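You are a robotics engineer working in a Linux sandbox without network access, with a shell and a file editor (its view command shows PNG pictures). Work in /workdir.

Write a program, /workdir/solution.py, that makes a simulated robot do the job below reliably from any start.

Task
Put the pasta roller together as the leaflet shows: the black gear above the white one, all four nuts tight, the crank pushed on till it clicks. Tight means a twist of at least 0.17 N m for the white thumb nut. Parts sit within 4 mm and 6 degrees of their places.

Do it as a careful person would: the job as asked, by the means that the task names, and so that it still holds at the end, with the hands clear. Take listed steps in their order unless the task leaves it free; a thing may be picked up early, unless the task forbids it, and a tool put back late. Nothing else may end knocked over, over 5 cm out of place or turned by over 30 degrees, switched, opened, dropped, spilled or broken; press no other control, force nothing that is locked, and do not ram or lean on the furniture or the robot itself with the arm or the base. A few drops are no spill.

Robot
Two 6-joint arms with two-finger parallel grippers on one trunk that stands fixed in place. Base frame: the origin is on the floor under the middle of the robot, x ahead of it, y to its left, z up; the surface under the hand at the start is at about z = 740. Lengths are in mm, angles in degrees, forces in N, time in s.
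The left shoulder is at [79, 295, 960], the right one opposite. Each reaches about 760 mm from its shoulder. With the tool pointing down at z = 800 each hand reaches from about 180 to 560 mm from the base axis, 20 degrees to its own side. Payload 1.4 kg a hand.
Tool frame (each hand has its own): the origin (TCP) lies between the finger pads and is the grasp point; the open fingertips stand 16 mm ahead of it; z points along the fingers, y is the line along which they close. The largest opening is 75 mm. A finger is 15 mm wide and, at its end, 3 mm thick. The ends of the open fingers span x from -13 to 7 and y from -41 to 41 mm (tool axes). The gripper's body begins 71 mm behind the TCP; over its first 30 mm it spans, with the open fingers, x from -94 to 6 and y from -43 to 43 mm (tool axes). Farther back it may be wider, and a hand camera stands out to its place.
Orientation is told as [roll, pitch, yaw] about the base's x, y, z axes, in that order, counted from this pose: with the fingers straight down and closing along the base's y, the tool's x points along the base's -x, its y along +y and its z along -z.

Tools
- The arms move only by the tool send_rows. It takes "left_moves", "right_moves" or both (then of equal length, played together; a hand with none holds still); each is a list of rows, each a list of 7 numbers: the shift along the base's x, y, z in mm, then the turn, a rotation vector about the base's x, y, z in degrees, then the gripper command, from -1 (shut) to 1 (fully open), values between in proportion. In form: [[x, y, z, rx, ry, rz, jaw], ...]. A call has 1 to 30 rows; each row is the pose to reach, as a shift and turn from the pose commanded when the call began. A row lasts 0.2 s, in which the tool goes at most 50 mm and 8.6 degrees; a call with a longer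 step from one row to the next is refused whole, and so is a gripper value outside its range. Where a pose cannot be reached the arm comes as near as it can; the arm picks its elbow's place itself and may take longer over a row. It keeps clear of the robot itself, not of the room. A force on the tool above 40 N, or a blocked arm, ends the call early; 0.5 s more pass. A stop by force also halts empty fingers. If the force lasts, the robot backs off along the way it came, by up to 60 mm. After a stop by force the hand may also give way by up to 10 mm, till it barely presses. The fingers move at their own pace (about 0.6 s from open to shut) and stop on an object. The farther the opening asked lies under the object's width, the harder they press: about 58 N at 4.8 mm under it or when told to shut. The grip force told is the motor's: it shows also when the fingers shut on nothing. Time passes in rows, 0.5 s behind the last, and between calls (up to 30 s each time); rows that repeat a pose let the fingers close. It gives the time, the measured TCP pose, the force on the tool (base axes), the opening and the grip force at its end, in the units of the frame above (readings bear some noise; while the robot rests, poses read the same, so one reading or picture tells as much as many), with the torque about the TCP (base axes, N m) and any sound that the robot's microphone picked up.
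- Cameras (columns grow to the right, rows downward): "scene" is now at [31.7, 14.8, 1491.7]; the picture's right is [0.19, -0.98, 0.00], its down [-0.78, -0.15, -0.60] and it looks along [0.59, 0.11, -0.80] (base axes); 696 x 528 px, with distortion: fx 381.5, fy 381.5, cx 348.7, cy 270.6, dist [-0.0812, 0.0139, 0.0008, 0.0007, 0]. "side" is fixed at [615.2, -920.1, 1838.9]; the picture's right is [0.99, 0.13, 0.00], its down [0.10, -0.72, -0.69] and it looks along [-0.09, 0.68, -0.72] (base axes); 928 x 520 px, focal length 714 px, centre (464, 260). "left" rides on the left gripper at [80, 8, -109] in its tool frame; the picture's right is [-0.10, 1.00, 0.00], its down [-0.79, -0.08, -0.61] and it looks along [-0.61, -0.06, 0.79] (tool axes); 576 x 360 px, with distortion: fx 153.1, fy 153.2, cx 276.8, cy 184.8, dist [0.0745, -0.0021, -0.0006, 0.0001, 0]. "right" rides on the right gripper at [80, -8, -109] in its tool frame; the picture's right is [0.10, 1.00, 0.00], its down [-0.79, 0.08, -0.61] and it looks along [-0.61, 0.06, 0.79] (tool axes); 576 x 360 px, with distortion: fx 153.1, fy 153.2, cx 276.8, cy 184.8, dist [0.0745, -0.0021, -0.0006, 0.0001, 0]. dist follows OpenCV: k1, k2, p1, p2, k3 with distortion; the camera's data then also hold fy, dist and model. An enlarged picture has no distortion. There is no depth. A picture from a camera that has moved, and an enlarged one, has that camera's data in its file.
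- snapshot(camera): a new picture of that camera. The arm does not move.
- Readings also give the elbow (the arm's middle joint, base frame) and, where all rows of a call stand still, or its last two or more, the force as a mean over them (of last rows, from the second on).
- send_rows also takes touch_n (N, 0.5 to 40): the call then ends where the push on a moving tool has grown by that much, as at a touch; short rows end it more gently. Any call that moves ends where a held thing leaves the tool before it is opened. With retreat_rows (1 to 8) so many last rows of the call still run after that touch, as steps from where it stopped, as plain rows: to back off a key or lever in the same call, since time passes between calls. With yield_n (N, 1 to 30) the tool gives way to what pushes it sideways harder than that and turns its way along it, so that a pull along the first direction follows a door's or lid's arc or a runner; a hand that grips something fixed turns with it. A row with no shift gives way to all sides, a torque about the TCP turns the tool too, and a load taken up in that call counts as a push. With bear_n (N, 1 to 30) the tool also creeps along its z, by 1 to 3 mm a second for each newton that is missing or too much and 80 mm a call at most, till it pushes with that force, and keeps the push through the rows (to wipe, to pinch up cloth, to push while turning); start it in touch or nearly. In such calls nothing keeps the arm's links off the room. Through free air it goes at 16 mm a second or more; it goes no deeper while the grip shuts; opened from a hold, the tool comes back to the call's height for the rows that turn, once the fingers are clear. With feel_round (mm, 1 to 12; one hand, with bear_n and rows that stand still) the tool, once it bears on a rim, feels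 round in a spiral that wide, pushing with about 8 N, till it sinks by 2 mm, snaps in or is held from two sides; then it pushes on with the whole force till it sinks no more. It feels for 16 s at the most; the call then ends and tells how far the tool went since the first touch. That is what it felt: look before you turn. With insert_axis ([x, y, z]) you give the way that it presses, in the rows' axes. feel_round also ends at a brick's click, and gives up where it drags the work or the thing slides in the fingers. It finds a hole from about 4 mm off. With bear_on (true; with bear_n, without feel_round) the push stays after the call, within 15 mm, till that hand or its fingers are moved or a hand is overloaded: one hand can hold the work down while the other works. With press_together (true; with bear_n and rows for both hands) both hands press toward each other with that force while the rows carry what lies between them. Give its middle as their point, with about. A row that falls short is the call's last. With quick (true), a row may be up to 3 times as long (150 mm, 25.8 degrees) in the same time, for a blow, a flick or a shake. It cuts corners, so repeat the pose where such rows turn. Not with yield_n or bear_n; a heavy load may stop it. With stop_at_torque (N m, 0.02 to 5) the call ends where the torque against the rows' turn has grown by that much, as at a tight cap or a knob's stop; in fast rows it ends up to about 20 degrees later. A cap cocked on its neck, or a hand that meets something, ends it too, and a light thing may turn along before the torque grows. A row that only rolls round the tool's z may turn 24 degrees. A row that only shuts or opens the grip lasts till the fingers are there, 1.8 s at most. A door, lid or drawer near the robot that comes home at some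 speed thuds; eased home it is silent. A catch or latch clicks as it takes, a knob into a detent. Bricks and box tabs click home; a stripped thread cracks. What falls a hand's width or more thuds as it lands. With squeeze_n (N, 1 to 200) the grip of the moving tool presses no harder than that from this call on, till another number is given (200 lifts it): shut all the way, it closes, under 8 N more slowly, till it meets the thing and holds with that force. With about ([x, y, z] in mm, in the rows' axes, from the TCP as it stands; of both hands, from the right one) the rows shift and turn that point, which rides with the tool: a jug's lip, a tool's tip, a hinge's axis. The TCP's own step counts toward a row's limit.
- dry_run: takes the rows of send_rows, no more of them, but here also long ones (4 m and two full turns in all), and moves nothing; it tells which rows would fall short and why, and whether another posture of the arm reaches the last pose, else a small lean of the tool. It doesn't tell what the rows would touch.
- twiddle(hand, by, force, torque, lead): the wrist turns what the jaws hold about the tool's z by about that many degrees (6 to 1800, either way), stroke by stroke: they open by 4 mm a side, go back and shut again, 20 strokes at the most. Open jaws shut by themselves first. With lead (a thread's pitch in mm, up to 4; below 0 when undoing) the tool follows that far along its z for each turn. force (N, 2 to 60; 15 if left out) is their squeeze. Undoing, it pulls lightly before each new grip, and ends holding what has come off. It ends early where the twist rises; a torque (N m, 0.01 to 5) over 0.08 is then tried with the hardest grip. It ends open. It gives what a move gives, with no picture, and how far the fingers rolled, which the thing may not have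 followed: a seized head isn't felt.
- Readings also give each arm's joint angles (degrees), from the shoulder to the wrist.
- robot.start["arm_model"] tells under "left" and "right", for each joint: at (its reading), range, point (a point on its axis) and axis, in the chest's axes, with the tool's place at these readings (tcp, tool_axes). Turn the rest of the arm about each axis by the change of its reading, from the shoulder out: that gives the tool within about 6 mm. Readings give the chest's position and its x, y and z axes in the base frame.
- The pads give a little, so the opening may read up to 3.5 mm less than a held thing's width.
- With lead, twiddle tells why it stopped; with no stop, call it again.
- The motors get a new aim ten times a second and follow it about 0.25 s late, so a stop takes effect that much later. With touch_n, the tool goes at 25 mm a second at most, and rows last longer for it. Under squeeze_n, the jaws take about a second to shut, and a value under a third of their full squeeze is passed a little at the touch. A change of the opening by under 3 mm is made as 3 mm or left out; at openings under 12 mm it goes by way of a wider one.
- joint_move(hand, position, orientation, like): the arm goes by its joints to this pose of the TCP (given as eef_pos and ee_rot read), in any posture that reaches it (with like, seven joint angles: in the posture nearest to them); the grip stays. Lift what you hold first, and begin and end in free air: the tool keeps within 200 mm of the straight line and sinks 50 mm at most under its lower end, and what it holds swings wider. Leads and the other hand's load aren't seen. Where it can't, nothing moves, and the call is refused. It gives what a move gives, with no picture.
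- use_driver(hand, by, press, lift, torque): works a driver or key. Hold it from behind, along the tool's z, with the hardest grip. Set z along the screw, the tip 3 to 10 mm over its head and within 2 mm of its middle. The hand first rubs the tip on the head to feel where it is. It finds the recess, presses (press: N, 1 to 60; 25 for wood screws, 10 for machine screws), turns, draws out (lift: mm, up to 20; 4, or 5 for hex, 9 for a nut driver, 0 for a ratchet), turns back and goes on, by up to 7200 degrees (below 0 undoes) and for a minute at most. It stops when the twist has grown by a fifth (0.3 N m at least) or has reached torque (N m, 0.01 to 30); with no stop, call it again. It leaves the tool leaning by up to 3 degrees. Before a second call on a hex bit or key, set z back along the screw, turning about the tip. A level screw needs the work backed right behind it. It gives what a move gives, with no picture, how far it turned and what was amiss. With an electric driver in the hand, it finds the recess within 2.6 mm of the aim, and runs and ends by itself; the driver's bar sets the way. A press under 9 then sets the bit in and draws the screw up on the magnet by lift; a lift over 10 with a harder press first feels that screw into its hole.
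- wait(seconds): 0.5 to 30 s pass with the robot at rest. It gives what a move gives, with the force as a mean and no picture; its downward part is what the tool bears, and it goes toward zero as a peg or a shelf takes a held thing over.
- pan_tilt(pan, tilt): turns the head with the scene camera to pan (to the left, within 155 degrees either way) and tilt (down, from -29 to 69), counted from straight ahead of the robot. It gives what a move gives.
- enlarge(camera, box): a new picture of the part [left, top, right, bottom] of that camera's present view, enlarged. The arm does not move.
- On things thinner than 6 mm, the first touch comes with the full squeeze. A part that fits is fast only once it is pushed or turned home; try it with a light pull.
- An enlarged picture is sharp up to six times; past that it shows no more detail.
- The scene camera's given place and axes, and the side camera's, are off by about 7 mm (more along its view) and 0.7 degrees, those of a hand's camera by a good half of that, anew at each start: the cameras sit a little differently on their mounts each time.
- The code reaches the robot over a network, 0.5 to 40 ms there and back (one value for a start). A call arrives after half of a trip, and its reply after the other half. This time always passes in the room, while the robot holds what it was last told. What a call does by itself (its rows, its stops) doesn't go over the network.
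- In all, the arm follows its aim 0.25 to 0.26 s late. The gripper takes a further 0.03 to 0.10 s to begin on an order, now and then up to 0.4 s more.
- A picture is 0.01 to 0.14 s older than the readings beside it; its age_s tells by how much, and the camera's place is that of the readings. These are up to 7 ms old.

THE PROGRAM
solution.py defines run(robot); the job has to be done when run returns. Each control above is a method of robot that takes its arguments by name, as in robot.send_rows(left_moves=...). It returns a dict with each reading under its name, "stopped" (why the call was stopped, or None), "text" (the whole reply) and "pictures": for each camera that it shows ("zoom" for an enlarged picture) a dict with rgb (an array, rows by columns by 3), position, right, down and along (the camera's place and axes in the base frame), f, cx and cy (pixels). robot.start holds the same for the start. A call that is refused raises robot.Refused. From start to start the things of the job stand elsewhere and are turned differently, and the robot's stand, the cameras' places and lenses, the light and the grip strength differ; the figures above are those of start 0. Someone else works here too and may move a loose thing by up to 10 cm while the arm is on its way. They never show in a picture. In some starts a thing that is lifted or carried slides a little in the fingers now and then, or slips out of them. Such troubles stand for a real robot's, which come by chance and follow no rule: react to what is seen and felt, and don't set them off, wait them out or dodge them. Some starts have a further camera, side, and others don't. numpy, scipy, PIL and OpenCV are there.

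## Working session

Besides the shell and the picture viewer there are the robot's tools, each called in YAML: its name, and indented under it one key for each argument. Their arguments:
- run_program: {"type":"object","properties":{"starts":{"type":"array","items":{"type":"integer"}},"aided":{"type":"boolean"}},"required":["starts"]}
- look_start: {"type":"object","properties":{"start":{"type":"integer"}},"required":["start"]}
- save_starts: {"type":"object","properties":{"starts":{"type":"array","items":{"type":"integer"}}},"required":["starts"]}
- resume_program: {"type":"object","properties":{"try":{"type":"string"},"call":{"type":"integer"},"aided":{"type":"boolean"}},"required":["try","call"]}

Start 0 reads:
time_s: 0.0
left_eef_pos: [336.6, 208.9, 977.9]
left_ee_rot: [-0.7, -0.3, -0.2]
left_contact_force: [0.0, 0.3, -0.1]
left_moment: [-0.02, 0.01, 0.01]
left_grip_width: 75.0
left_finger_force: 0.0
left_joint angles: [15.6, 13.0, 0.0, 90.5, 76.0, 89.4, 15.4]
left_elbow: [136.0, 279.0, 1217.0]
right_eef_pos: [277.4, -443.9, 1003.9]
right_ee_rot: [-0.8, -0.3, -0.2]
right_contact_force: [0.1, 0.8, 0.9]
right_moment: [-0.03, 0.0, 0.01]
right_grip_width: 75.0
right_finger_force: 0.1
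right_joint angles: [-28.6, 5.4, 0.0, 93.5, 80.6, 90.6, -28.4]
right_elbow: [99.0, -320.9, 1223.1]
chest position: [0.1, 0.1, 960.1]
chest axes: [[1.0, 0.0004, 0.0], [-0.0004, 1.0, 0.0], [0.0, 0.0, 1.0]]
head pan, tilt: [10.8, 52.9]
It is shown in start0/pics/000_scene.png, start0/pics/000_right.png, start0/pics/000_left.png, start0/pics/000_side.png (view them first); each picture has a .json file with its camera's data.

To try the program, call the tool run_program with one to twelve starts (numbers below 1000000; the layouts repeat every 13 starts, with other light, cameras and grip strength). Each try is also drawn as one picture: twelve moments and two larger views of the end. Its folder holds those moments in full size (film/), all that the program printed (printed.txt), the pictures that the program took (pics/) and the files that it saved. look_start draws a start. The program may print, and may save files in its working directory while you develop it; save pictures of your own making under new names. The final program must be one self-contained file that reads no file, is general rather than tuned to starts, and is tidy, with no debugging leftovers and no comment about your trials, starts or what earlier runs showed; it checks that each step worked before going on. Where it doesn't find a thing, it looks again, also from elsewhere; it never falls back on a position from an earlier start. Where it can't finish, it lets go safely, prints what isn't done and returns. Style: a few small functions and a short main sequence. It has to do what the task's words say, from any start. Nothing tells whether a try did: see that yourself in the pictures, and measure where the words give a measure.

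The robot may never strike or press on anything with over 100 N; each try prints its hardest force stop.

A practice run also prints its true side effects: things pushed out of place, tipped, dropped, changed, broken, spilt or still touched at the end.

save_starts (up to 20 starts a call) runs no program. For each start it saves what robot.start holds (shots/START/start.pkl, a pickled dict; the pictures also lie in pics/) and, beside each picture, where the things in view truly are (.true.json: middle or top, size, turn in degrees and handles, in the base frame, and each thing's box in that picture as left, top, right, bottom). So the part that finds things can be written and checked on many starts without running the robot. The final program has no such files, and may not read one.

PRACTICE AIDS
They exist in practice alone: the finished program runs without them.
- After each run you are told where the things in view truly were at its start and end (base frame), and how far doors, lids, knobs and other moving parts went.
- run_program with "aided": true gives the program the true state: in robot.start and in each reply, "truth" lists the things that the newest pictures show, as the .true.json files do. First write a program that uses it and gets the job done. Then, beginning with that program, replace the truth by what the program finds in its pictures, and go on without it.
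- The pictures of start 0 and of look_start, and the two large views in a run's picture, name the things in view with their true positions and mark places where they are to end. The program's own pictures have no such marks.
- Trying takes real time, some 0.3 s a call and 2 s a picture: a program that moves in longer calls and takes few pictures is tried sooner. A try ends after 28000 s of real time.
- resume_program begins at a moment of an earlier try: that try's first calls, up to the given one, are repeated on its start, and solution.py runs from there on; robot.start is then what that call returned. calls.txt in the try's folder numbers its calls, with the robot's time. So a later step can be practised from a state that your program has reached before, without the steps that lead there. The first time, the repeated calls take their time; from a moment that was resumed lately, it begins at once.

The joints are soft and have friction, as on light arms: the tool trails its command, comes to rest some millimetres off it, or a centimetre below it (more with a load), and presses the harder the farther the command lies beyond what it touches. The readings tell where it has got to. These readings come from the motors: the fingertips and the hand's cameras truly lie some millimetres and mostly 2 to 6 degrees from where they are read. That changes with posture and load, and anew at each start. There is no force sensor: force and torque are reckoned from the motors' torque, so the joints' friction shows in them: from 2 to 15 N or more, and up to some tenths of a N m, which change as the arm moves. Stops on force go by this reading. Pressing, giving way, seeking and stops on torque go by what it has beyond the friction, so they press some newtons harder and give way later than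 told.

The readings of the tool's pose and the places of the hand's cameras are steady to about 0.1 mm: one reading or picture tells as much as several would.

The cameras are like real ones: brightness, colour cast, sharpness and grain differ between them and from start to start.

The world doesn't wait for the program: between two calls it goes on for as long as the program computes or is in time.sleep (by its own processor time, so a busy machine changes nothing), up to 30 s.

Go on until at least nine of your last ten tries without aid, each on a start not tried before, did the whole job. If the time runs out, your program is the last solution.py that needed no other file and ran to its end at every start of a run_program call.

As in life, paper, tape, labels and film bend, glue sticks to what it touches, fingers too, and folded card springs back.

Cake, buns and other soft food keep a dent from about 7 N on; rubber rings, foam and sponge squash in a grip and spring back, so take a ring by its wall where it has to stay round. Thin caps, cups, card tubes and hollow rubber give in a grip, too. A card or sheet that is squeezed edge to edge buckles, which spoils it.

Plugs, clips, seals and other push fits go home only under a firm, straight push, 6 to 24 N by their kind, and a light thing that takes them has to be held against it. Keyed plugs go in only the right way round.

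```bash
cd /workdir && ls -laR . | head -50 && cat start0/pics/*.json && nproc && free -g && python3 -c "import cv2, scipy, numpy; print(cv2.__version__, scipy.__version__, numpy.__version__)"; pip list 2>/dev/null
```

```text
.:
total 16
drwxr-xr-x  4 agent agent 4096 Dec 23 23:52 .
drwxr-xr-x 22 root  root  4096 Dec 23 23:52 ..
drwxr-xr-x  2 agent agent 4096 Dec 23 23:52 pics
drwxr-xr-x  3 agent agent 4096 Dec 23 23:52 start0

./pics:
total 8
drwxr-xr-x 2 agent agent 4096 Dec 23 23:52 .
drwxr-xr-x 4 agent agent 4096 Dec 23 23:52 ..

./start0:
total 12
drwxr-xr-x 3 agent agent 4096 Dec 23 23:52 .
drwxr-xr-x 4 agent agent 4096 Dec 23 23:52 ..
drwxr-xr-x 2 agent agent 4096 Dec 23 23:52 pics

./start0/pics:
total 1752
drwxr-xr-x 2 agent agent   4096 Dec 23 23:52 .
drwxr-xr-x 3 agent agent   4096 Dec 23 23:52 ..
-rw-r--r-- 1 agent agent    276 Jan  1  1970 000_left.json
-rw-r--r-- 1 agent agent 283131 Jan  1  1970 000_left.png
-rw-r--r-- 1 agent agent    276 Jan  1  1970 000_right.json
-rw-r--r-- 1 agent agent 326147 Jan  1  1970 000_right.png
-rw-r--r-- 1 agent agent    271 Jan  1  1970 000_scene.json
-rw-r--r-- 1 agent agent 411936 Jan  1  1970 000_scene.png
-rw-r--r-- 1 agent agent    196 Jan  1  1970 000_side.json
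-rw-r--r-- 1 agent agent 740760 Jan  1  1970 000_side.png
{"position": [256.9, 218.7, 1086.8], "right": [0.0994, 0.995, -0.0115], "down": [0.7834, -0.0711, 0.6175], "along": [0.6135, -0.0704, -0.7865], "f": 153.1, "cx": 276.8, "cy": 184.8, "fy": 153.2, "dist": [0.0745, -0.0021, -0.0006, 0.0001, 0], "model": "radial", "age_s": 0.043}{"position": [197.2, -449.4, 1113.7], "right": [-0.0951, 0.9954, -0.0138], "down": [0.7843, 0.0834, 0.6148], "along": [0.613, 0.0476, -0.7886], "f": 153.1, "cx": 276.8, "cy": 184.8, "fy": 153.2, "dist": [0.0745, -0.0021, -0.0006, 0.0001, 0], "model": "radial", "age_s": 0.031}{"position": [31.7, 14.8, 1491.7], "right": [0.1873, -0.9823, 0.0], "down": [-0.7836, -0.1494, -0.6031], "along": [0.5924, 0.113, -0.7977], "f": 381.5, "cx": 348.7, "cy": 270.6, "fy": 381.5, "dist": [-0.0812, 0.0139, 0.0008, 0.0007, 0], "model": "radial", "age_s": 0.045}{"position": [615.2, -920.1, 1838.9], "right": [0.9909, 0.1348, 0.0], "down": [0.0975, -0.7168, -0.6905], "along": [-0.0931, 0.6842, -0.7234], "f": 714.3, "cx": 464.0, "cy": 260.0, "age_s": 0.072}2
               total        used        free      shared  buff/cache   available
Mem:               3           0           3           0           0           3
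Swap:              0           0           0
4.12.0 1.16.1 2.3.5
```

View /workdir/start0/pics/000_scene.png

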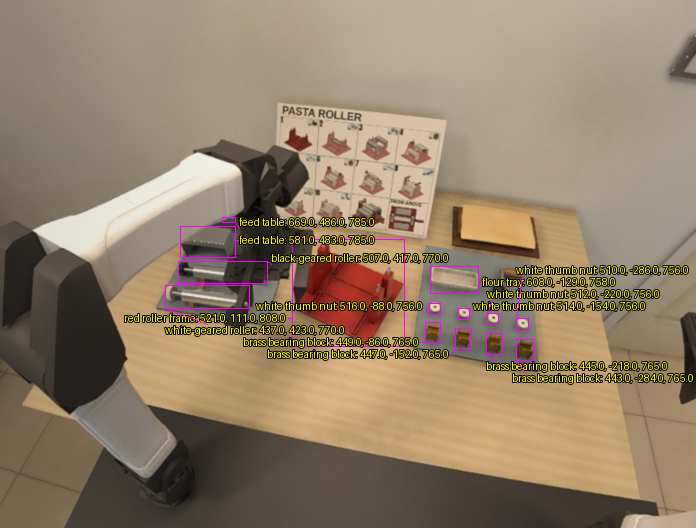

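View /workdir/start0/pics/000_side.png

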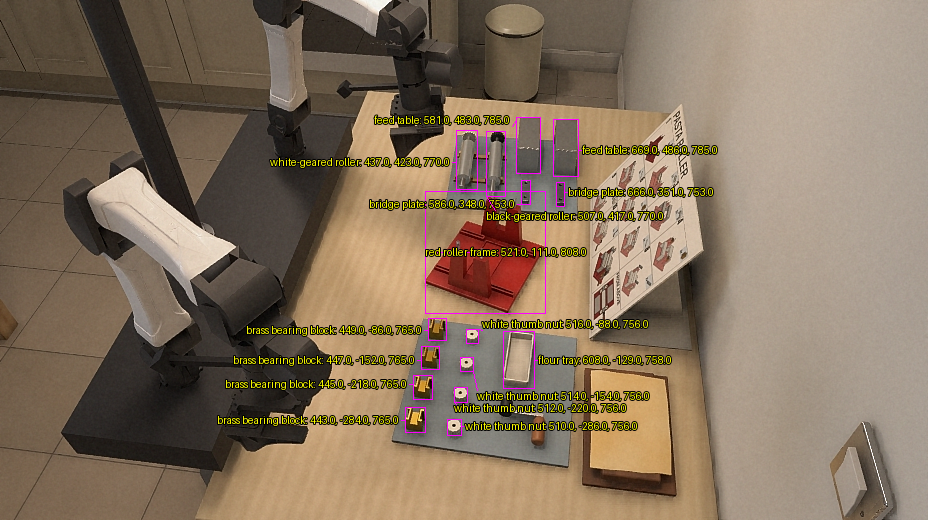

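View /workdir/start0/pics/000_left.png

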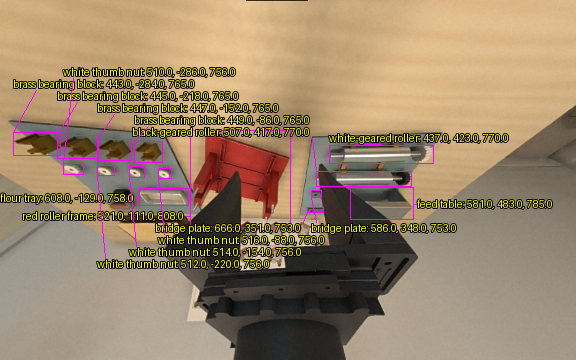

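View /workdir/start0/pics/000_right.png

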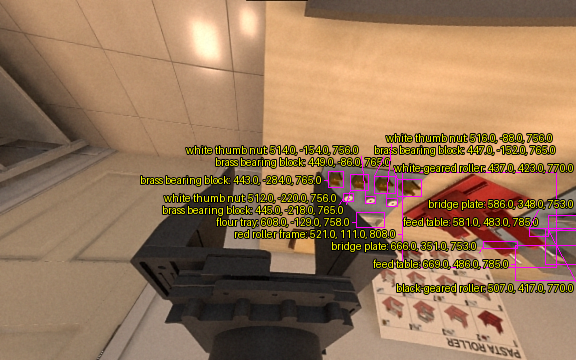

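save_starts:
  starts: [0,1,2,3,4,5,6,7,8,9,10,11,12]

```text
shots/0: start.pkl, pics/000_scene.true.json, pics/000_right.true.json, pics/000_left.true.json, pics/000_side.true.json
shots/1: start.pkl, pics/000_scene.true.json, pics/000_right.true.json, pics/000_left.true.json, pics/000_side.true.json
shots/2: start.pkl, pics/000_scene.true.json, pics/000_right.true.json, pics/000_left.true.json, pics/000_side.true.json
shots/3: start.pkl, pics/000_scene.true.json, pics/000_right.true.json, pics/000_left.true.json, pics/000_side.true.json
shots/4: start.pkl, pics/000_scene.true.json, pics/000_right.true.json, pics/000_left.true.json, pics/000_side.true.json
shots/5: start.pkl, pics/000_scene.true.json, pics/000_right.true.json, pics/000_left.true.json, pics/000_side.true.json
shots/6: start.pkl, pics/000_scene.true.json, pics/000_right.true.json, pics/000_left.true.json, pics/000_side.true.json
shots/7: start.pkl, pics/000_scene.true.json, pics/000_right.true.json, pics/000_left.true.json, pics/000_side.true.json
shots/8: start.pkl, pics/000_scene.true.json, pics/000_right.true.json, pics/000_left.true.json, pics/000_side.true.json
shots/9: start.pkl, pics/000_scene.true.json, pics/000_right.true.json, pics/000_left.true.json, pics/000_side.true.json
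shots/10: start.pkl, pics/000_scene.true.json, pics/000_right.true.json, pics/000_left.true.json, pics/000_side.true.json
shots/11: start.pkl, pics/000_scene.true.json, pics/000_right.true.json, pics/000_left.true.json, pics/000_side.true.json
shots/12: start.pkl, pics/000_scene.true.json, pics/000_right.true.json, pics/000_left.true.json, pics/000_side.true.json
```

```bash
cd /workdir && cat > solution.py <<'EOF'
import numpy as np
from PIL import Image
def run(robot):
    print(robot.start.keys())
    print(robot.start['text'])
    print(robot.start['arm_model'])
    print([a for a in dir(robot) if not a.startswith('_')])
    r=robot.send_rows(left_moves=[[-15*i,30*i,5*i,0,0,0,1] for i in range(1,9)])
    print(r.keys()); print(r['text'])
    r=robot.snapshot(camera='scene')
    print(r['text'])
    for n,b in enumerate([[265,95,455,240],[272,112,360,178],[350,115,446,187],[268,150,360,219],[345,165,441,237],[285,230,415,330],[415,255,545,365],[160,205,300,320]]):
        r=robot.enlarge(camera='scene',box=b)
        print(r['text'], r['pictures']['zoom']['rgb'].shape, {k:v for k,v in r['pictures']['zoom'].items() if k!='rgb'})
EOF
```

```text
(no output)
```

run_program:
  starts: [0]
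  aided: true

```text
start 0: the program ran to its end; ended at 3 s after 10 calls; force stops 0; side effects: none; picture: runs/002_start0/film.png
truly, at the start (base frame, mm): red roller frame middle [521.0, 111.0, 808.0], turned -108.0 degrees; white-geared roller middle [437.0, 423.0, 770.0], turned 2.0 degrees; feed table middle [581.0, 483.0, 785.0], turned -88.0 degrees; bridge plate middle [586.0, 348.0, 753.0], turned 2.0 degrees; black-geared roller middle [507.0, 417.0, 770.0], turned 2.0 degrees; feed table middle [669.0, 486.0, 785.0], turned -88.0 degrees; bridge plate middle [666.0, 351.0, 753.0], turned 2.0 degrees; brass bearing block middle [449.0, -86.0, 765.0], turned -92.0 degrees; brass bearing block middle [447.0, -152.0, 765.0], turned -92.0 degrees; brass bearing block middle [445.0, -218.0, 765.0], turned -92.0 degrees; brass bearing block middle [443.0, -284.0, 765.0], turned -92.0 degrees; flour tray middle [608.0, -129.0, 758.0], turned -92.0 degrees; white thumb nut middle [516.0, -88.0, 756.0], turned 88.0 degrees; white thumb nut middle [514.0, -154.0, 756.0], turned 88.0 degrees; white thumb nut middle [512.0, -220.0, 756.0], turned 88.0 degrees; white thumb nut middle [510.0, -286.0, 756.0], turned 88.0 degrees
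truly, at the end (base frame, mm): red roller frame middle [521.0, 111.0, 808.0], turned -108.0 degrees; white-geared roller middle [437.0, 423.0, 770.0], turned 2.0 degrees; feed table middle [581.0, 483.0, 785.0], turned -88.0 degrees; bridge plate middle [586.0, 348.0, 753.0], turned 2.0 degrees; black-geared roller middle [507.0, 417.0, 770.0], turned 2.0 degrees; feed table middle [669.0, 486.0, 785.0], turned -88.0 degrees; bridge plate middle [666.0, 351.0, 753.0], turned 2.0 degrees; brass bearing block middle [449.0, -86.0, 765.0], turned -92.0 degrees; brass bearing block middle [447.0, -152.0, 765.0], turned -92.0 degrees; brass bearing block middle [445.0, -218.0, 765.0], turned -92.0 degrees; brass bearing block middle [443.0, -284.0, 765.0], turned -92.0 degrees; flour tray middle [608.0, -129.0, 758.0], turned -92.0 degrees; white thumb nut middle [516.0, -88.0, 756.0], turned 88.0 degrees; white thumb nut middle [514.0, -154.0, 756.0], turned 88.0 degrees; white thumb nut middle [512.0, -220.0, 756.0], turned 88.0 degrees; white thumb nut middle [510.0, -286.0, 756.0], turned 88.0 degrees
170.0]
chest position: [0.1, 0.1, 960.1]
chest axes: [[1.0, 0.0, 0.0], [0.0, 1.0, 0.0], [0.0, 0.0, 1.0]]
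head pan, tilt: [10.8, 52.9]
taken
3.50 times; it has an f, cx and cy of its own (524, 696, 3) {'position': array([  31.7,   14.8, 1491.7]), 'right': array([ 0.187 , -0.9824,  0.    ]), 'down': array([-0.7836, -0.1491, -0.6031]), 'along': array([ 0.5924,  0.1128, -0.7977]), 'f': 1337.1, 'cx': 307.4, 'cy': 630.7, 'age_s': 0.022}
7.64 times; it has an f, cx and cy of its own (524, 696, 3) {'position': array([  31.7,   14.8, 1491.7]), 'right': array([ 0.187 , -0.9824,  0.    ]), 'down': array([-0.7836, -0.1492, -0.6031]), 'along': array([ 0.5924,  0.1128, -0.7977]), 'f': 2914.3, 'cx': 603.0, 'cy': 1234.5, 'age_s': 0.029}
7.01 times; it has an f, cx and cy of its own (524, 696, 3) {'position': array([  31.7,   14.8, 1491.7]), 'right': array([ 0.187 , -0.9824,  0.    ]), 'down': array([-0.7836, -0.1491, -0.6031]), 'along': array([ 0.5924,  0.1128, -0.7977]), 'f': 2674.2, 'cx': -4.1, 'cy': 1112.1, 'age_s': 0.045}
7.43 times; it has an f, cx and cy of its own (524, 696, 3) {'position': array([  31.7,   14.8, 1491.7]), 'right': array([ 0.187 , -0.9824,  0.    ]), 'down': array([-0.7836, -0.1491, -0.6031]), 'along': array([ 0.5924,  0.1128, -0.7977]), 'f': 2834.5, 'cx': 609.4, 'cy': 907.8, 'age_s': 0.018}
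7.15 times; it has an f, cx and cy of its own (524, 696, 3) {'position': array([  31.7,   14.8, 1491.7]), 'right': array([ 0.187 , -0.9824,  0.    ]), 'down': array([-0.7836, -0.1491, -0.6031]), 'along': array([ 0.5924,  0.1128, -0.7977]), 'f': 2727.9, 'cx': 28.0, 'cy': 763.9, 'age_s': 0.035}
5.21 times; it has an f, cx and cy of its own (524, 696, 3) {'position': array([  31.7,   14.8, 1491.7]), 'right': array([ 0.187 , -0.9824,  0.    ]), 'down': array([-0.7836, -0.1491, -0.6031]), 'along': array([ 0.5924,  0.1127, -0.7977]), 'f': 1989.1, 'cx': 341.2, 'cy': 212.6, 'age_s': 0.018}
4.64 times; it has an f, cx and cy of its own (524, 696, 3) {'position': array([  31.7,   14.8, 1491.7]), 'right': array([ 0.187 , -0.9824,  0.    ]), 'down': array([-0.7836, -0.1491, -0.6031]), 'along': array([ 0.5924,  0.1127, -0.7977]), 'f': 1771.9, 'cx': -273.6, 'cy': 74.1, 'age_s': 0.025}
4.45 times; it has an f, cx and cy of its own (524, 696, 3) {'position': array([  31.7,   14.8, 1491.7]), 'right': array([ 0.187 , -0.9824,  0.    ]), 'down': array([-0.7836, -0.1491, -0.6031]), 'along': array([ 0.5924,  0.1127, -0.7977]), 'f': 1697.2, 'cx': 886.2, 'cy': 299.1, 'age_s': 0.041}
```

```bash
cd /workdir && ls -R runs | head -60; cat runs/002_start0/printed.txt | head -60; cat runs/002_start0/calls.txt; cat shots/0/pics/000_side.true.json
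```

```text
runs:
002_start0

runs/002_start0:
calls.txt
film
film.png
pics
printed.txt
solution.py

runs/002_start0/film:
00_0s.png
01_0s.png
02_0s.png
03_2s.png
04_2s.png
05_2s.png
06_2s.png
07_2s.png
08_2s.png
09_3s.png
10_3s.png
11_3s.png

runs/002_start0/pics:
000_left.json
000_left.png
000_right.json
000_right.png
000_scene.json
000_scene.png
000_side.json
000_side.png
002_scene.json
002_scene.png
003_zoom.json
003_zoom.png
004_zoom.json
004_zoom.png
005_zoom.json
005_zoom.png
006_zoom.json
006_zoom.png
007_zoom.json
007_zoom.png
008_zoom.json
008_zoom.png
009_zoom.json
009_zoom.png
010_zoom.json
010_zoom.png
dict_keys(['stopped', 'text', 'time_s', 'left_eef_pos', 'left_ee_rot', 'left_contact_force', 'left_moment', 'left_grip_width', 'left_finger_force', 'left_joint angles', 'left_elbow', 'right_eef_pos', 'right_ee_rot', 'right_contact_force', 'right_moment', 'right_grip_width', 'right_finger_force', 'right_joint angles', 'right_elbow', 'chest position', 'chest axes', 'head pan, tilt', 'truth', 'pictures', 'arm_model'])
time_s: 0.0
left_eef_pos: [336.6, 208.9, 977.9]
left_ee_rot: [-0.7, -0.3, -0.2]
left_contact_force: [0.0, 0.3, -0.1]
left_moment: [-0.02, 0.01, 0.01]
left_grip_width: 75.0
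left_finger_force: 0.0
left_joint angles: [15.6, 13.0, 0.0, 90.5, 76.0, 89.4, 15.4]
left_elbow: [136.0, 279.0, 1217.0]
right_eef_pos: [277.4, -443.9, 1003.9]
right_ee_rot: [-0.8, -0.3, -0.2]
right_contact_force: [0.1, 0.8, 0.9]
right_moment: [-0.03, 0.0, 0.01]
right_grip_width: 75.0
right_finger_force: 0.1
right_joint angles: [-28.6, 5.4, 0.0, 93.5, 80.6, 90.6, -28.4]
right_elbow: [99.0, -320.9, 1223.1]
chest position: [0.1, 0.1, 960.1]
chest axes: [[1.0, 0.0004, 0.0], [-0.0004, 1.0, 0.0], [0.0, 0.0, 1.0]]
head pan, tilt: [10.8, 52.9]
{'left': {'at': [15.59, 12.97, 0.0, 90.53, 76.02, 89.42, 15.39], 'range': [[-148.0, 173.0], [-88.0, 118.0], [0.0, 0.0], [2.0, 175.0], [-88.0, 88.0], [2.0, 178.0], [-118.0, 118.0]], 'point': [[60.0, 300.0, -40.9], [79.3, 294.6, 0.0], [79.3, 294.6, 0.0], [136.3, 278.7, 257.3], [379.3, 210.9, 258.4], [417.9, 200.1, 184.8], [380.1, 210.3, 149.1]], 'axis': [[0.0, 0.0, -1.0], [0.2688, 0.9632, 0.0], [0.0, 0.0, 0.0], [0.2688, 0.9632, 0.0], [0.2688, 0.9632, 0.0], [0.9632, -0.2688, 0.0083], [-0.0053, 0.012, 0.9999]], 'slides': [False, False, False, False, False, False, False], 'tcp': [336.8, 208.9, 17.9], 'tool_axes': [[-1.0, 0.0036, -0.0053], [0.0036, 0.9999, -0.012], [0.0053, -0.012, -0.9999]]}, 'right': {'at': [-28.58, 5.36, 0.0, 93.46, 80.59, 90.56, -28.35], 'range': [[-148.0, 173.0], [-88.0, 118.0], [0.0, 0.0], [2.0, 175.0], [-88.0, 88.0], [2.0, 178.0], [-118.0, 118.0]], 'point': [[60.0, -300.0, -40.9], [77.6, -309.5, 0.0], [77.6, -309.5, 0.0], [99.2, -321.3, 262.8], [319.9, -441.6, 284.6], [355.2, -460.9, 211.0], [320.7, -442.4, 175.3]], 'axis': [[0.0, 0.0, 1.0], [0.4784, 0.8781, 0.0], [0.0, 0.0, 0.0], [0.4784, 0.8781, 0.0], [0.4784, 0.8781, 0.0], [-0.8781, 0.4784, -0.0103], [0.0043, -0.0135, -0.9999]], 'slides': [False, False, False, False, False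, False, False], 'tcp': [277.3, -444.0, 44.1], 'tool_axes': [[-1.0, 0.0041, -0.0044], [0.0041, 0.9999, -0.0135], [0.0043, -0.0135, -0.9999]]}}
['Refused', 'start']
dict_keys(['stopped', 'text', 'time_s', 'left_eef_pos', 'left_ee_rot', 'left_contact_force', 'left_moment', 'left_grip_width', 'left_finger_force', 'left_joint angles', 'left_elbow', 'right_eef_pos', 'right_ee_rot', 'right_contact_force', 'right_moment', 'right_grip_width', 'right_finger_force', 'right_joint angles', 'right_elbow', "left joints allow a turn about the tool's z of", 'chest position', 'chest axes', 'head pan, tilt', 'truth', 'pictures'])
time_s: 2.2
left_eef_pos: [215.8, 451.7, 1017.0]
left_ee_rot: [0.0, -0.2, 0.0]
left_contact_force: [-2.2, -2.6, -3.2]
left_moment: [0.09, -0.03, 0.06]
left_grip_width: 75.0
left_finger_force: 0.1
left_joint angles: [-37.3, -4.3, 0.0, 100.2, 83.9, 89.9, -37.3]
left_elbow: [59.8, 300.0, 1222.8]
right_eef_pos: [277.4, -443.9, 1003.9]
right_ee_rot: [-0.8, -0.2, -0.2]
right_contact_force: [0.1, 0.2, -0.3]
right_moment: [0.01, -0.01, 0.02]
right_grip_width: 75.0
right_finger_force: 0.2
right_joint angles: [-28.5, 5.4, 0.0, 93.5, 80.6, 90.6, -28.4]
right_elbow: [99.0, -320.9, 1223.1]
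left joints allow a turn about the tool's z of: [80.0, -170.0]
chest position: [0.1, 0.1, 960.1]
chest axes: [[1.0, 0.0, 0.0], [0.0, 1.0, 0.0], [0.0, 0.0, 1.0]]
head pan, tilt: [10.8, 52.9]
taken
3.50 times; it has an f, cx and cy of its own (524, 696, 3) {'position': array([  31.7,   14.8, 1491.7]), 'right': array([ 0.187 , -0.9824,  0.    ]), 'down': array([-0.7836, -0.1491, -0.6031]), 'along': array([ 0.5924,  0.1128, -0.7977]), 'f': 1337.1, 'cx': 307.4, 'cy': 630.7, 'age_s': 0.022}
7.64 times; it has an f, cx and cy of its own (524, 696, 3) {'position': array([  31.7,   14.8, 1491.7]), 'right': array([ 0.187 , -0.9824,  0.    ]), 'down': array([-0.7836, -0.1492, -0.6031]), 'along': array([ 0.5924,  0.1128, -0.7977]), 'f': 2914.3, 'cx': 603.0, 'cy': 1234.5, 'age_s': 0.029}
7.01 times; it has an f, cx and cy of its own (524, 696, 3) {'position': array([  31.7,   14.8, 1491.7]), 'right': array([ 0.187 , -0.9824,  0.    ]), 'down': array([-0.7836, -0.1491, -0.6031]), 'along': array([ 0.5924,  0.1128, -0.7977]), 'f': 2674.2, 'cx': -4.1, 'cy': 1112.1, 'age_s': 0.045}
7.43 times; it has an f, cx and cy of its own (524, 696, 3) {'position': array([  31.7,   14.8, 1491.7]), 'right': array([ 0.187 , -0.9824,  0.    ]), 'down': array([-0.7836, -0.1491, -0.6031]), 'along': array([ 0.5924,  0.1128, -0.7977]), 'f': 2834.5, 'cx': 609.4, 'cy': 907.8, 'age_s': 0.018}
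7.15 times; it has an f, cx and cy of its own (524, 696, 3) {'position': array([  31.7,   14.8, 1491.7]), 'right': array([ 0.187 , -0.9824,  0.    ]), 'down': array([-0.7836, -0.1491, -0.6031]), 'along': array([ 0.5924,  0.1128, -0.7977]), 'f': 2727.9, 'cx': 28.0, 'cy': 763.9, 'age_s': 0.035}
5.21 times; it has an f, cx and cy of its own (524, 696, 3) {'position': array([  31.7,   14.8, 1491.7]), 'right': array([ 0.187 , -0.9824,  0.    ]), 'down': array([-0.7836, -0.1491, -0.6031]), 'along': array([ 0.5924,  0.1127, -0.7977]), 'f': 1989.1, 'cx': 341.2, 'cy': 212.6, 'age_s': 0.018}
4.64 times; it has an f, cx and cy of its own (524, 696, 3) {'position': array([  31.7,   14.8, 1491.7]), 'right': array([ 0.187 , -0.9824,  0.    ]), 'down': array([-0.7836, -0.1491, -0.6031]), 'along': array([ 0.5924,  0.1127, -0.7977]), 'f': 1771.9, 'cx': -273.6, 'cy': 74.1, 'age_s': 0.025}
4.45 times; it has an f, cx and cy of its own (524, 696, 3) {'position': array([  31.7,   14.8, 1491.7]), 'right': array([ 0.187 , -0.9824,  0.    ]), 'down': array([-0.7836, -0.1491, -0.6031]), 'along': array([ 0.5924,  0.1127, -0.7977]), 'f': 1697.2, 'cx': 886.2, 'cy': 299.1, 'age_s': 0.041}
1 2.2 s send_rows
2 2.2 s snapshot
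3 2.2 s enlarge
4 2.3 s enlarge
5 2.3 s enlarge
6 2.4 s enlarge
7 2.4 s enlarge
8 2.5 s enlarge
9 2.5 s enlarge
10 2.6 s enlarge
{"time_s": 0.0, "things": [{"name": "red roller frame", "centre": [521.0, 111.0, 808.0], "size": [200.0, 186.0, 137.0], "yaw": -108.0, "tilt": 0, "foot_top_z": [740.0, 877.0], "box": [425, 191, 545, 313]}, {"name": "white-geared roller", "centre": [437.0, 423.0, 770.0], "size": [33.0, 33.0, 198.0], "yaw": 2.0, "tilt": 90, "foot_top_z": [753.0, 787.0], "box": [456, 130, 477, 189]}, {"name": "feed table", "centre": [581.0, 483.0, 785.0], "size": [122.0, 50.0, 74.0], "yaw": -88.0, "tilt": 0, "foot_top_z": [748.0, 822.0], "box": [516, 117, 540, 173]}, {"name": "bridge plate", "centre": [586.0, 348.0, 753.0], "size": [18.0, 74.0, 10.0], "yaw": 2.0, "tilt": 0, "foot_top_z": [748.0, 758.0], "box": [521, 180, 530, 204]}, {"name": "black-geared roller", "centre": [507.0, 417.0, 770.0], "size": [33.0, 33.0, 216.0], "yaw": 2.0, "tilt": 90, "foot_top_z": [753.0, 787.0], "box": [486, 131, 505, 196]}, {"name": "feed table", "centre": [669.0, 486.0, 785.0], "size": [122.0, 50.0, 74.0], "yaw": -88.0, "tilt": 0, "foot_top_z": [748.0, 822.0], "box": [553, 119, 578, 176]}, {"name": "bridge plate", "centre": [666.0, 351.0, 753.0], "size": [18.0, 74.0, 10.0], "yaw": 2.0, "tilt": 0, "foot_top_z": [748.0, 758.0], "box": [556, 182, 564, 206]}, {"name": "brass bearing block", "centre": [449.0, -86.0, 765.0], "size": [23.0, 28.0, 34.0], "yaw": -92.0, "tilt": 0, "foot_top_z": [748.0, 782.0], "box": [428, 318, 446, 340]}, {"name": "brass bearing block", "centre": [447.0, -152.0, 765.0], "size": [23.0, 28.0, 34.0], "yaw": -92.0, "tilt": 0, "foot_top_z": [748.0, 782.0], "box": [421, 346, 439, 369]}, {"name": "brass bearing block", "centre": [445.0, -218.0, 765.0], "size": [23.0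, 28.0, 34.0], "yaw": -92.0, "tilt": 0, "foot_top_z": [748.0, 782.0], "box": [413, 375, 432, 399]}, {"name": "brass bearing block", "centre": [443.0, -284.0, 765.0], "size": [23.0, 28.0, 34.0], "yaw": -92.0, "tilt": 0, "foot_top_z": [748.0, 782.0], "box": [405, 407, 425, 432]}, {"name": "flour tray", "centre": [608.0, -129.0, 758.0], "size": [110.0, 46.0, 20.0], "yaw": -92.0, "tilt": 0, "foot_top_z": [748.0, 768.0], "box": [503, 331, 534, 388]}, {"name": "white thumb nut", "centre": [516.0, -88.0, 756.0], "size": [24.0, 24.0, 16.0], "yaw": 88.0, "tilt": 0, "foot_top_z": [748.0, 764.0], "box": [466, 329, 478, 343]}, {"name": "white thumb nut", "centre": [514.0, -154.0, 756.0], "size": [24.0, 24.0, 16.0], "yaw": 88.0, "tilt": 0, "foot_top_z": [748.0, 764.0], "box": [460, 357, 473, 371]}, {"name": "white thumb nut", "centre": [512.0, -220.0, 756.0], "size": [24.0, 24.0, 16.0], "yaw": 88.0, "tilt": 0, "foot_top_z": [748.0, 764.0], "box": [454, 387, 467, 402]}, {"name": "white thumb nut", "centre": [510.0, -286.0, 756.0], "size": [24.0, 24.0, 16.0], "yaw": 88.0, "tilt": 0, "foot_top_z": [748.0, 764.0], "box": [447, 419, 461, 435]}]}
```

View /workdir/runs/002_start0/pics/003_zoom.png

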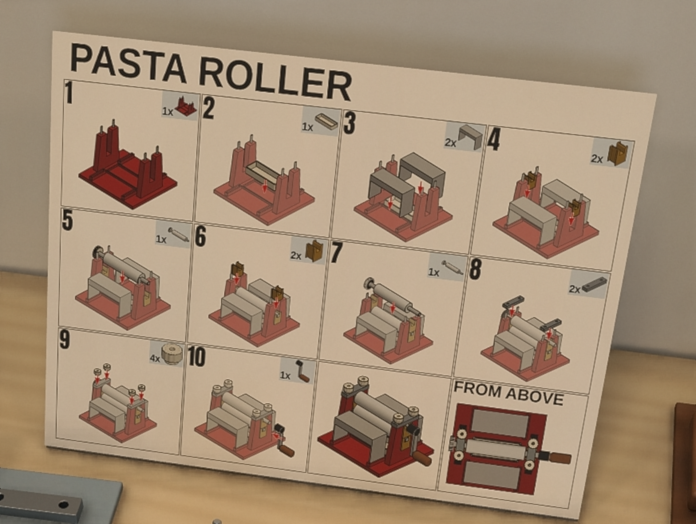

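View /workdir/runs/002_start0/pics/004_zoom.png

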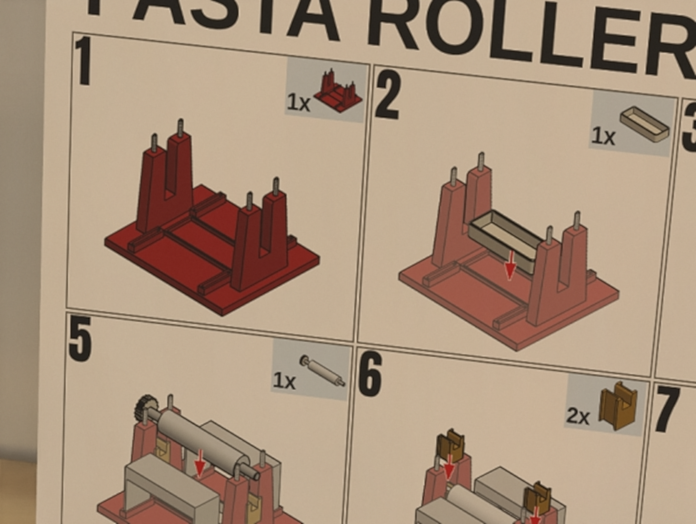

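View /workdir/runs/002_start0/pics/005_zoom.png

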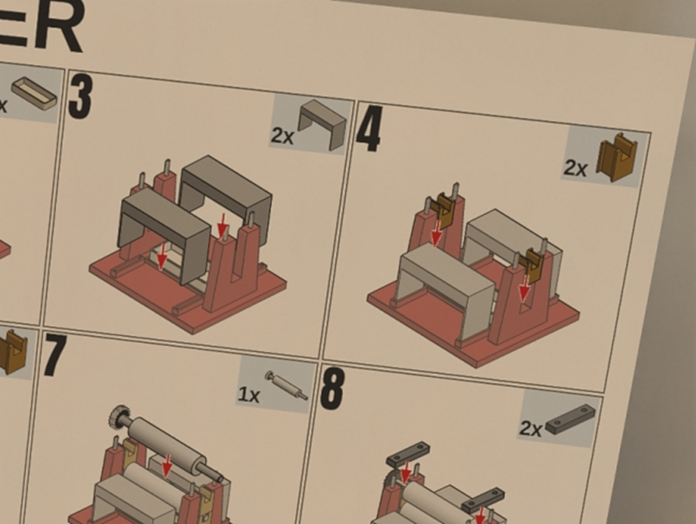

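View /workdir/runs/002_start0/pics/006_zoom.png

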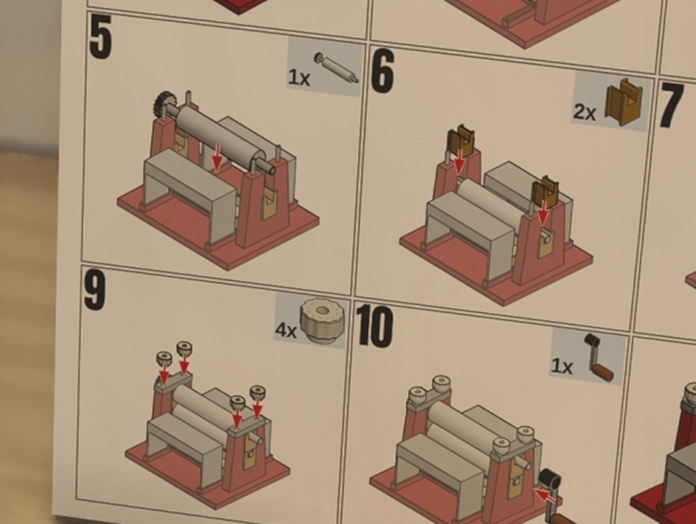

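View /workdir/runs/002_start0/pics/007_zoom.png

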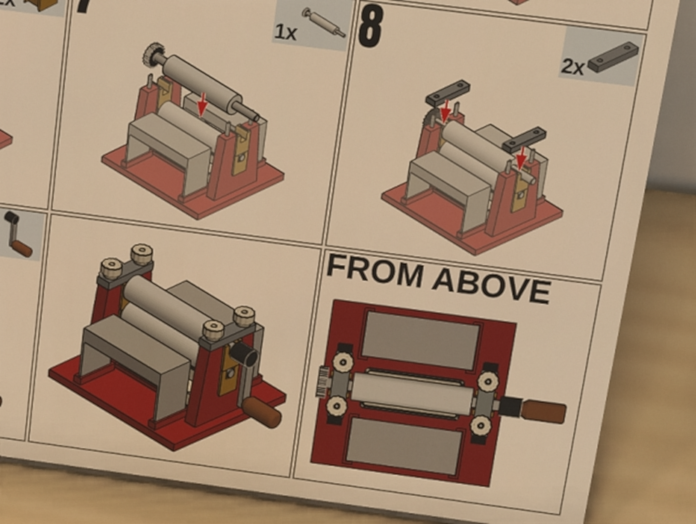

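View /workdir/runs/002_start0/pics/008_zoom.png

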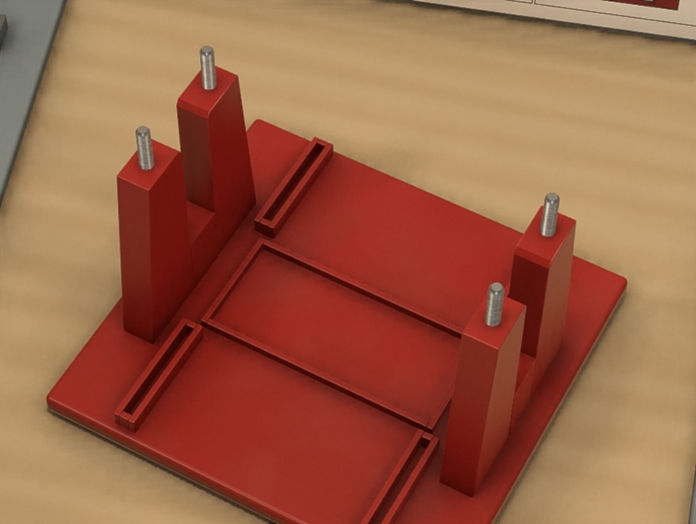

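View /workdir/runs/002_start0/pics/009_zoom.png

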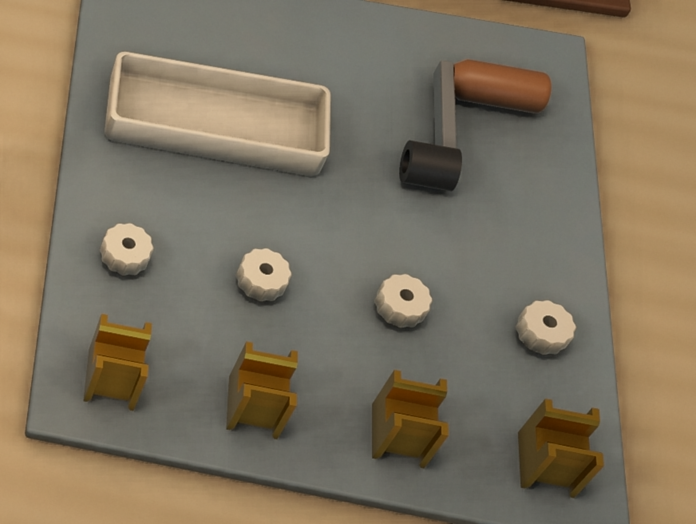

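View /workdir/runs/002_start0/pics/010_zoom.png

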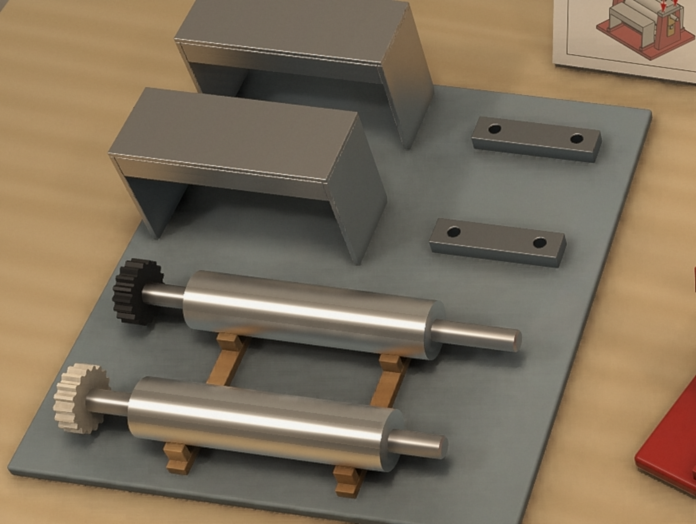

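```bash
cd /workdir && cat > lay.py <<'EOF'
import json,pickle,numpy as np
from PIL import Image
ims=[]
for s in range(13):
    d=pickle.load(open(f'shots/{s}/start.pkl','rb'))
    T={}
    for c in ['side','scene','left','right']:
        for t in json.load(open(f'shots/{s}/pics/000_{c}.true.json'))['things']:
            T[(t['name'],tuple(t['centre']))]=t
    print(s,d['left_eef_pos'],d['right_eef_pos'],d['chest position'],d['head pan, tilt'],list(d['pictures']))
    print('   ',' | '.join(f"{k[0].split()[0][:5]}{k[0].split()[-1][:3]} {int(k[1][0])},{int(k[1][1])},{int(k[1][2])} {int(t['yaw'])}" for k,t in T.items()))
    ims.append(d['pictures']['side']['rgb'][60:500,330:760])
W=Image.new('RGB',(430*5,440*3))
for i,im in enumerate(ims): W.paste(Image.fromarray(im),(430*(i%5),440*(i//5)))
W.resize((1720,1056)).save('pics/all.png')
EOF
python3 lay.py
```

```text
0 [336.6, 208.9, 977.9] [277.4, -443.9, 1003.9] [0.1, 0.1, 960.1] [10.8, 52.9] ['scene', 'right', 'left', 'side']
    redfra 521,111,808 -108 | whiterol 437,423,770 2 | feedtab 581,483,785 -88 | bridgpla 586,348,753 2 | blackrol 507,417,770 2 | feedtab 669,486,785 -88 | bridgpla 666,351,753 2 | brassblo 449,-86,765 -92 | brassblo 447,-152,765 -92 | brassblo 445,-218,765 -92 | brassblo 443,-284,765 -92 | flourtra 608,-129,758 -92 | whitenut 516,-88,756 88 | whitenut 514,-154,756 88 | whitenut 512,-220,756 88 | whitenut 510,-286,756 88
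1 [241.7, 486.9, 975.5] [281.9, -437.8, 1002.8] [-0.2, 0.1, 959.8] [7.8, 46.7] ['scene', 'right', 'left', 'side']
    redfra 535,151,808 -74 | whiterol 434,436,770 0 | feedtab 580,490,785 -90 | bridgpla 580,355,753 0 | blackrol 504,426,770 0 | feedtab 668,490,785 -90 | bridgpla 660,355,753 0 | brassblo 427,-78,765 -86 | brassblo 431,-144,765 -86 | brassblo 435,-210,765 -86 | brassblo 439,-275,765 -86 | flourtra 589,-107,758 -86 | whitenut 494,-74,756 94 | whitenut 498,-140,756 94 | whitenut 502,-205,756 94 | whitenut 506,-271,756 94
2 [305.8, 131.9, 977.0] [319.7, -95.7, 977.8] [0.0, 0.1, 960.0] [8.6, 53.8] ['scene', 'right', 'left', 'side']
    redfra 535,105,808 -68 | whiterol 425,419,770 -2 | feedtab 573,468,785 -92 | bridgpla 568,333,753 -2 | blackrol 495,407,770 -2 | feedtab 661,465,785 -92 | bridgpla 648,330,753 -2 | brassblo 435,-91,765 -90 | brassblo 435,-157,765 -90 | brassblo 435,-223,765 -90 | brassblo 435,-289,765 -90 | flourtra 595,-130,758 -90 | whitenut 502,-91,756 90 | whitenut 502,-157,756 90 | whitenut 502,-223,756 90 | whitenut 502,-289,756 90
3 [254.0, 478.2, 975.3] [270.5, -448.5, 975.3] [0.1, 0.0, 959.8] [3.1, 56.2] ['scene', 'right', 'left', 'side']
    redfra 562,82,808 -90 | whiterol 432,403,770 -6 | feedtab 582,442,785 -96 | bridgpla 569,308,753 -6 | blackrol 500,386,770 -6 | feedtab 670,433,785 -96 | bridgpla 648,300,753 -6 | brassblo 444,-71,765 -90 | brassblo 443,-137,765 -90 | brassblo 443,-203,765 -90 | brassblo 442,-269,765 -90 | flourtra 603,-111,758 -90 | whitenut 511,-72,756 90 | whitenut 510,-138,756 90 | whitenut 510,-204,756 90 | whitenut 509,-270,756 90
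4 [246.3, 481.8, 1000.3] [279.0, -444.7, 974.8] [0.1, 0.1, 959.8] [2.0, 50.4] ['scene', 'right', 'left', 'side']
    redfra 512,124,808 -112 | whiterol 439,424,770 -1 | feedtab 585,477,785 -91 | bridgpla 584,342,753 -1 | blackrol 509,414,770 -1 | feedtab 673,476,785 -91 | bridgpla 664,341,753 -1 | brassblo 425,-80,765 -91 | brassblo 424,-146,765 -91 | brassblo 423,-212,765 -91 | brassblo 423,-278,765 -91 | flourtra 585,-121,758 -91 | whitenut 492,-81,756 89 | whitenut 491,-147,756 89 | whitenut 490,-213,756 89 | whitenut 490,-279,756 89
5 [250.1, 475.8, 997.5] [273.9, -447.2, 974.5] [-0.1, -0.1, 960.2] [6.0, 48.5] ['scene', 'right', 'left', 'side']
    redfra 538,92,808 -77 | whiterol 440,430,770 -2 | feedtab 588,478,785 -92 | bridgpla 582,343,753 -2 | blackrol 510,417,770 -2 | feedtab 676,474,785 -92 | bridgpla 662,340,753 -2 | brassblo 438,-90,765 -88 | brassblo 440,-156,765 -88 | brassblo 442,-222,765 -88 | brassblo 443,-288,765 -88 | flourtra 599,-125,758 -88 | whitenut 505,-88,756 92 | whitenut 507,-154,756 92 | whitenut 509,-220,756 92 | whitenut 510,-286,756 92
6 [294.3, 156.7, 977.2] [275.0, -451.7, 974.8] [-0.0, -0.0, 959.9] [18.4, 48.2] ['scene', 'right', 'left', 'side']
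    redfra 544,92,808 -102 | whiterol 422,403,770 2 | feedtab 567,462,785 -88 | bridgpla 570,327,753 2 | blackrol 493,396,770 2 | feedtab 654,464,785 -88 | bridgpla 650,329,753 2 | brassblo 435,-91,765 -90 | brassblo 435,-157,765 -90 | brassblo 435,-223,765 -90 | brassblo 435,-289,765 -90 | flourtra 595,-130,758 -90 | whitenut 502,-91,756 90 | whitenut 502,-157,756 90 | whitenut 502,-223,756 90 | whitenut 502,-289,756 90
7 [329.4, 216.6, 977.2] [277.7, -445.9, 1004.1] [0.0, 0.2, 960.0] [12.1, 50.8] ['scene', 'right', 'left', 'side']
    redfra 556,130,808 -86 | whiterol 429,400,770 6 | feedtab 568,471,785 -84 | bridgpla 583,336,753 6 | blackrol 499,399,770 6 | feedtab 655,480,785 -84 | bridgpla 662,345,753 6 | brassblo 426,-97,765 -88 | brassblo 428,-163,765 -88 | brassblo 431,-229,765 -88 | brassblo 433,-295,765 -88 | flourtra 587,-130,758 -88 | whitenut 493,-94,756 92 | whitenut 495,-160,756 92 | whitenut 498,-226,756 92 | whitenut 500,-292,756 92
8 [343.2, 197.9, 976.9] [277.9, -443.3, 1024.5] [0.1, 0.0, 960.1] [13.1, 48.8] ['scene', 'right', 'left', 'side']
    redfra 501,121,808 -123 | whiterol 434,436,770 0 | feedtab 580,490,785 -90 | bridgpla 580,355,753 0 | blackrol 504,426,770 0 | feedtab 668,490,785 -90 | bridgpla 660,355,753 0 | brassblo 436,-92,765 -90 | brassblo 437,-158,765 -90 | brassblo 437,-224,765 -90 | brassblo 437,-290,765 -90 | flourtra 597,-130,758 -90 | whitenut 503,-91,756 90 | whitenut 504,-157,756 90 | whitenut 504,-223,756 90 | whitenut 504,-289,756 90
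9 [277.2, 187.5, 1003.2] [280.1, -439.8, 975.2] [0.2, -0.1, 960.0] [17.8, 49.3] ['scene', 'right', 'left', 'side']
    redfra 529,146,808 -109 | whiterol 430,432,770 0 | feedtab 575,487,785 -90 | bridgpla 576,352,753 0 | blackrol 500,423,770 0 | feedtab 663,488,785 -90 | bridgpla 656,353,753 0 | brassblo 425,-83,765 -90 | brassblo 425,-149,765 -90 | brassblo 424,-215,765 -90 | brassblo 424,-281,765 -90 | flourtra 585,-123,758 -90 | whitenut 492,-84,756 90 | whitenut 492,-150,756 90 | whitenut 491,-216,756 90 | whitenut 491,-282,756 90
10 [288.6, 167.4, 1023.7] [281.9, -437.4, 1017.2] [-0.0, 0.0, 960.0] [10.7, 62.5] ['scene', 'right', 'left', 'side']
    redfra 567,153,808 -94 | whiterol 422,421,770 3 | feedtab 565,483,785 -87 | bridgpla 572,348,753 3 | blackrol 492,416,770 3 | feedtab 653,488,785 -87 | bridgpla 652,352,753 3 | brassblo 441,-68,765 -96 | brassblo 434,-134,765 -96 | brassblo 426,-199,765 -96 | brassblo 419,-265,765 -96 | flourtra 596,-124,758 -96 | whitenut 507,-75,756 84 | whitenut 500,-141,756 84 | whitenut 493,-207,756 84 | whitenut 486,-272,756 84
11 [337.6, 206.8, 976.4] [281.0, -439.8, 975.0] [0.1, 0.1, 960.1] [10.9, 46.1] ['scene', 'right', 'left', 'side']
    redfra 519,156,808 -90 | whiterol 429,435,770 -1 | feedtab 575,488,785 -91 | bridgpla 574,353,753 -1 | blackrol 499,425,770 -1 | feedtab 663,487,785 -91 | bridgpla 654,352,753 -1 | brassblo 438,-87,765 -89 | brassblo 439,-153,765 -89 | brassblo 441,-219,765 -89 | brassblo 442,-285,765 -89 | flourtra 598,-122,758 -89 | whitenut 504,-85,756 91 | whitenut 506,-151,756 91 | whitenut 508,-217,756 91 | whitenut 509,-283,756 91
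12 [297.0, 148.4, 977.3] [277.4, -440.6, 973.2] [0.1, 0.0, 959.9] [7.1, 45.0] ['scene', 'right', 'left', 'side']
    redfra 542,126,808 -124 | whiterol 451,430,770 1 | feedtab 596,487,785 -89 | bridgpla 598,352,753 1 | blackrol 521,422,770 1 | feedtab 684,488,785 -89 | bridgpla 678,353,753 1 | brassblo 448,-82,765 -91 | brassblo 447,-148,765 -91 | brassblo 446,-214,765 -91 | brassblo 445,-280,765 -91 | flourtra 608,-123,758 -91 | whitenut 515,-83,756 89 | whitenut 514,-149,756 89 | whitenut 513,-215,756 89 | whitenut 512,-281,756 89
```

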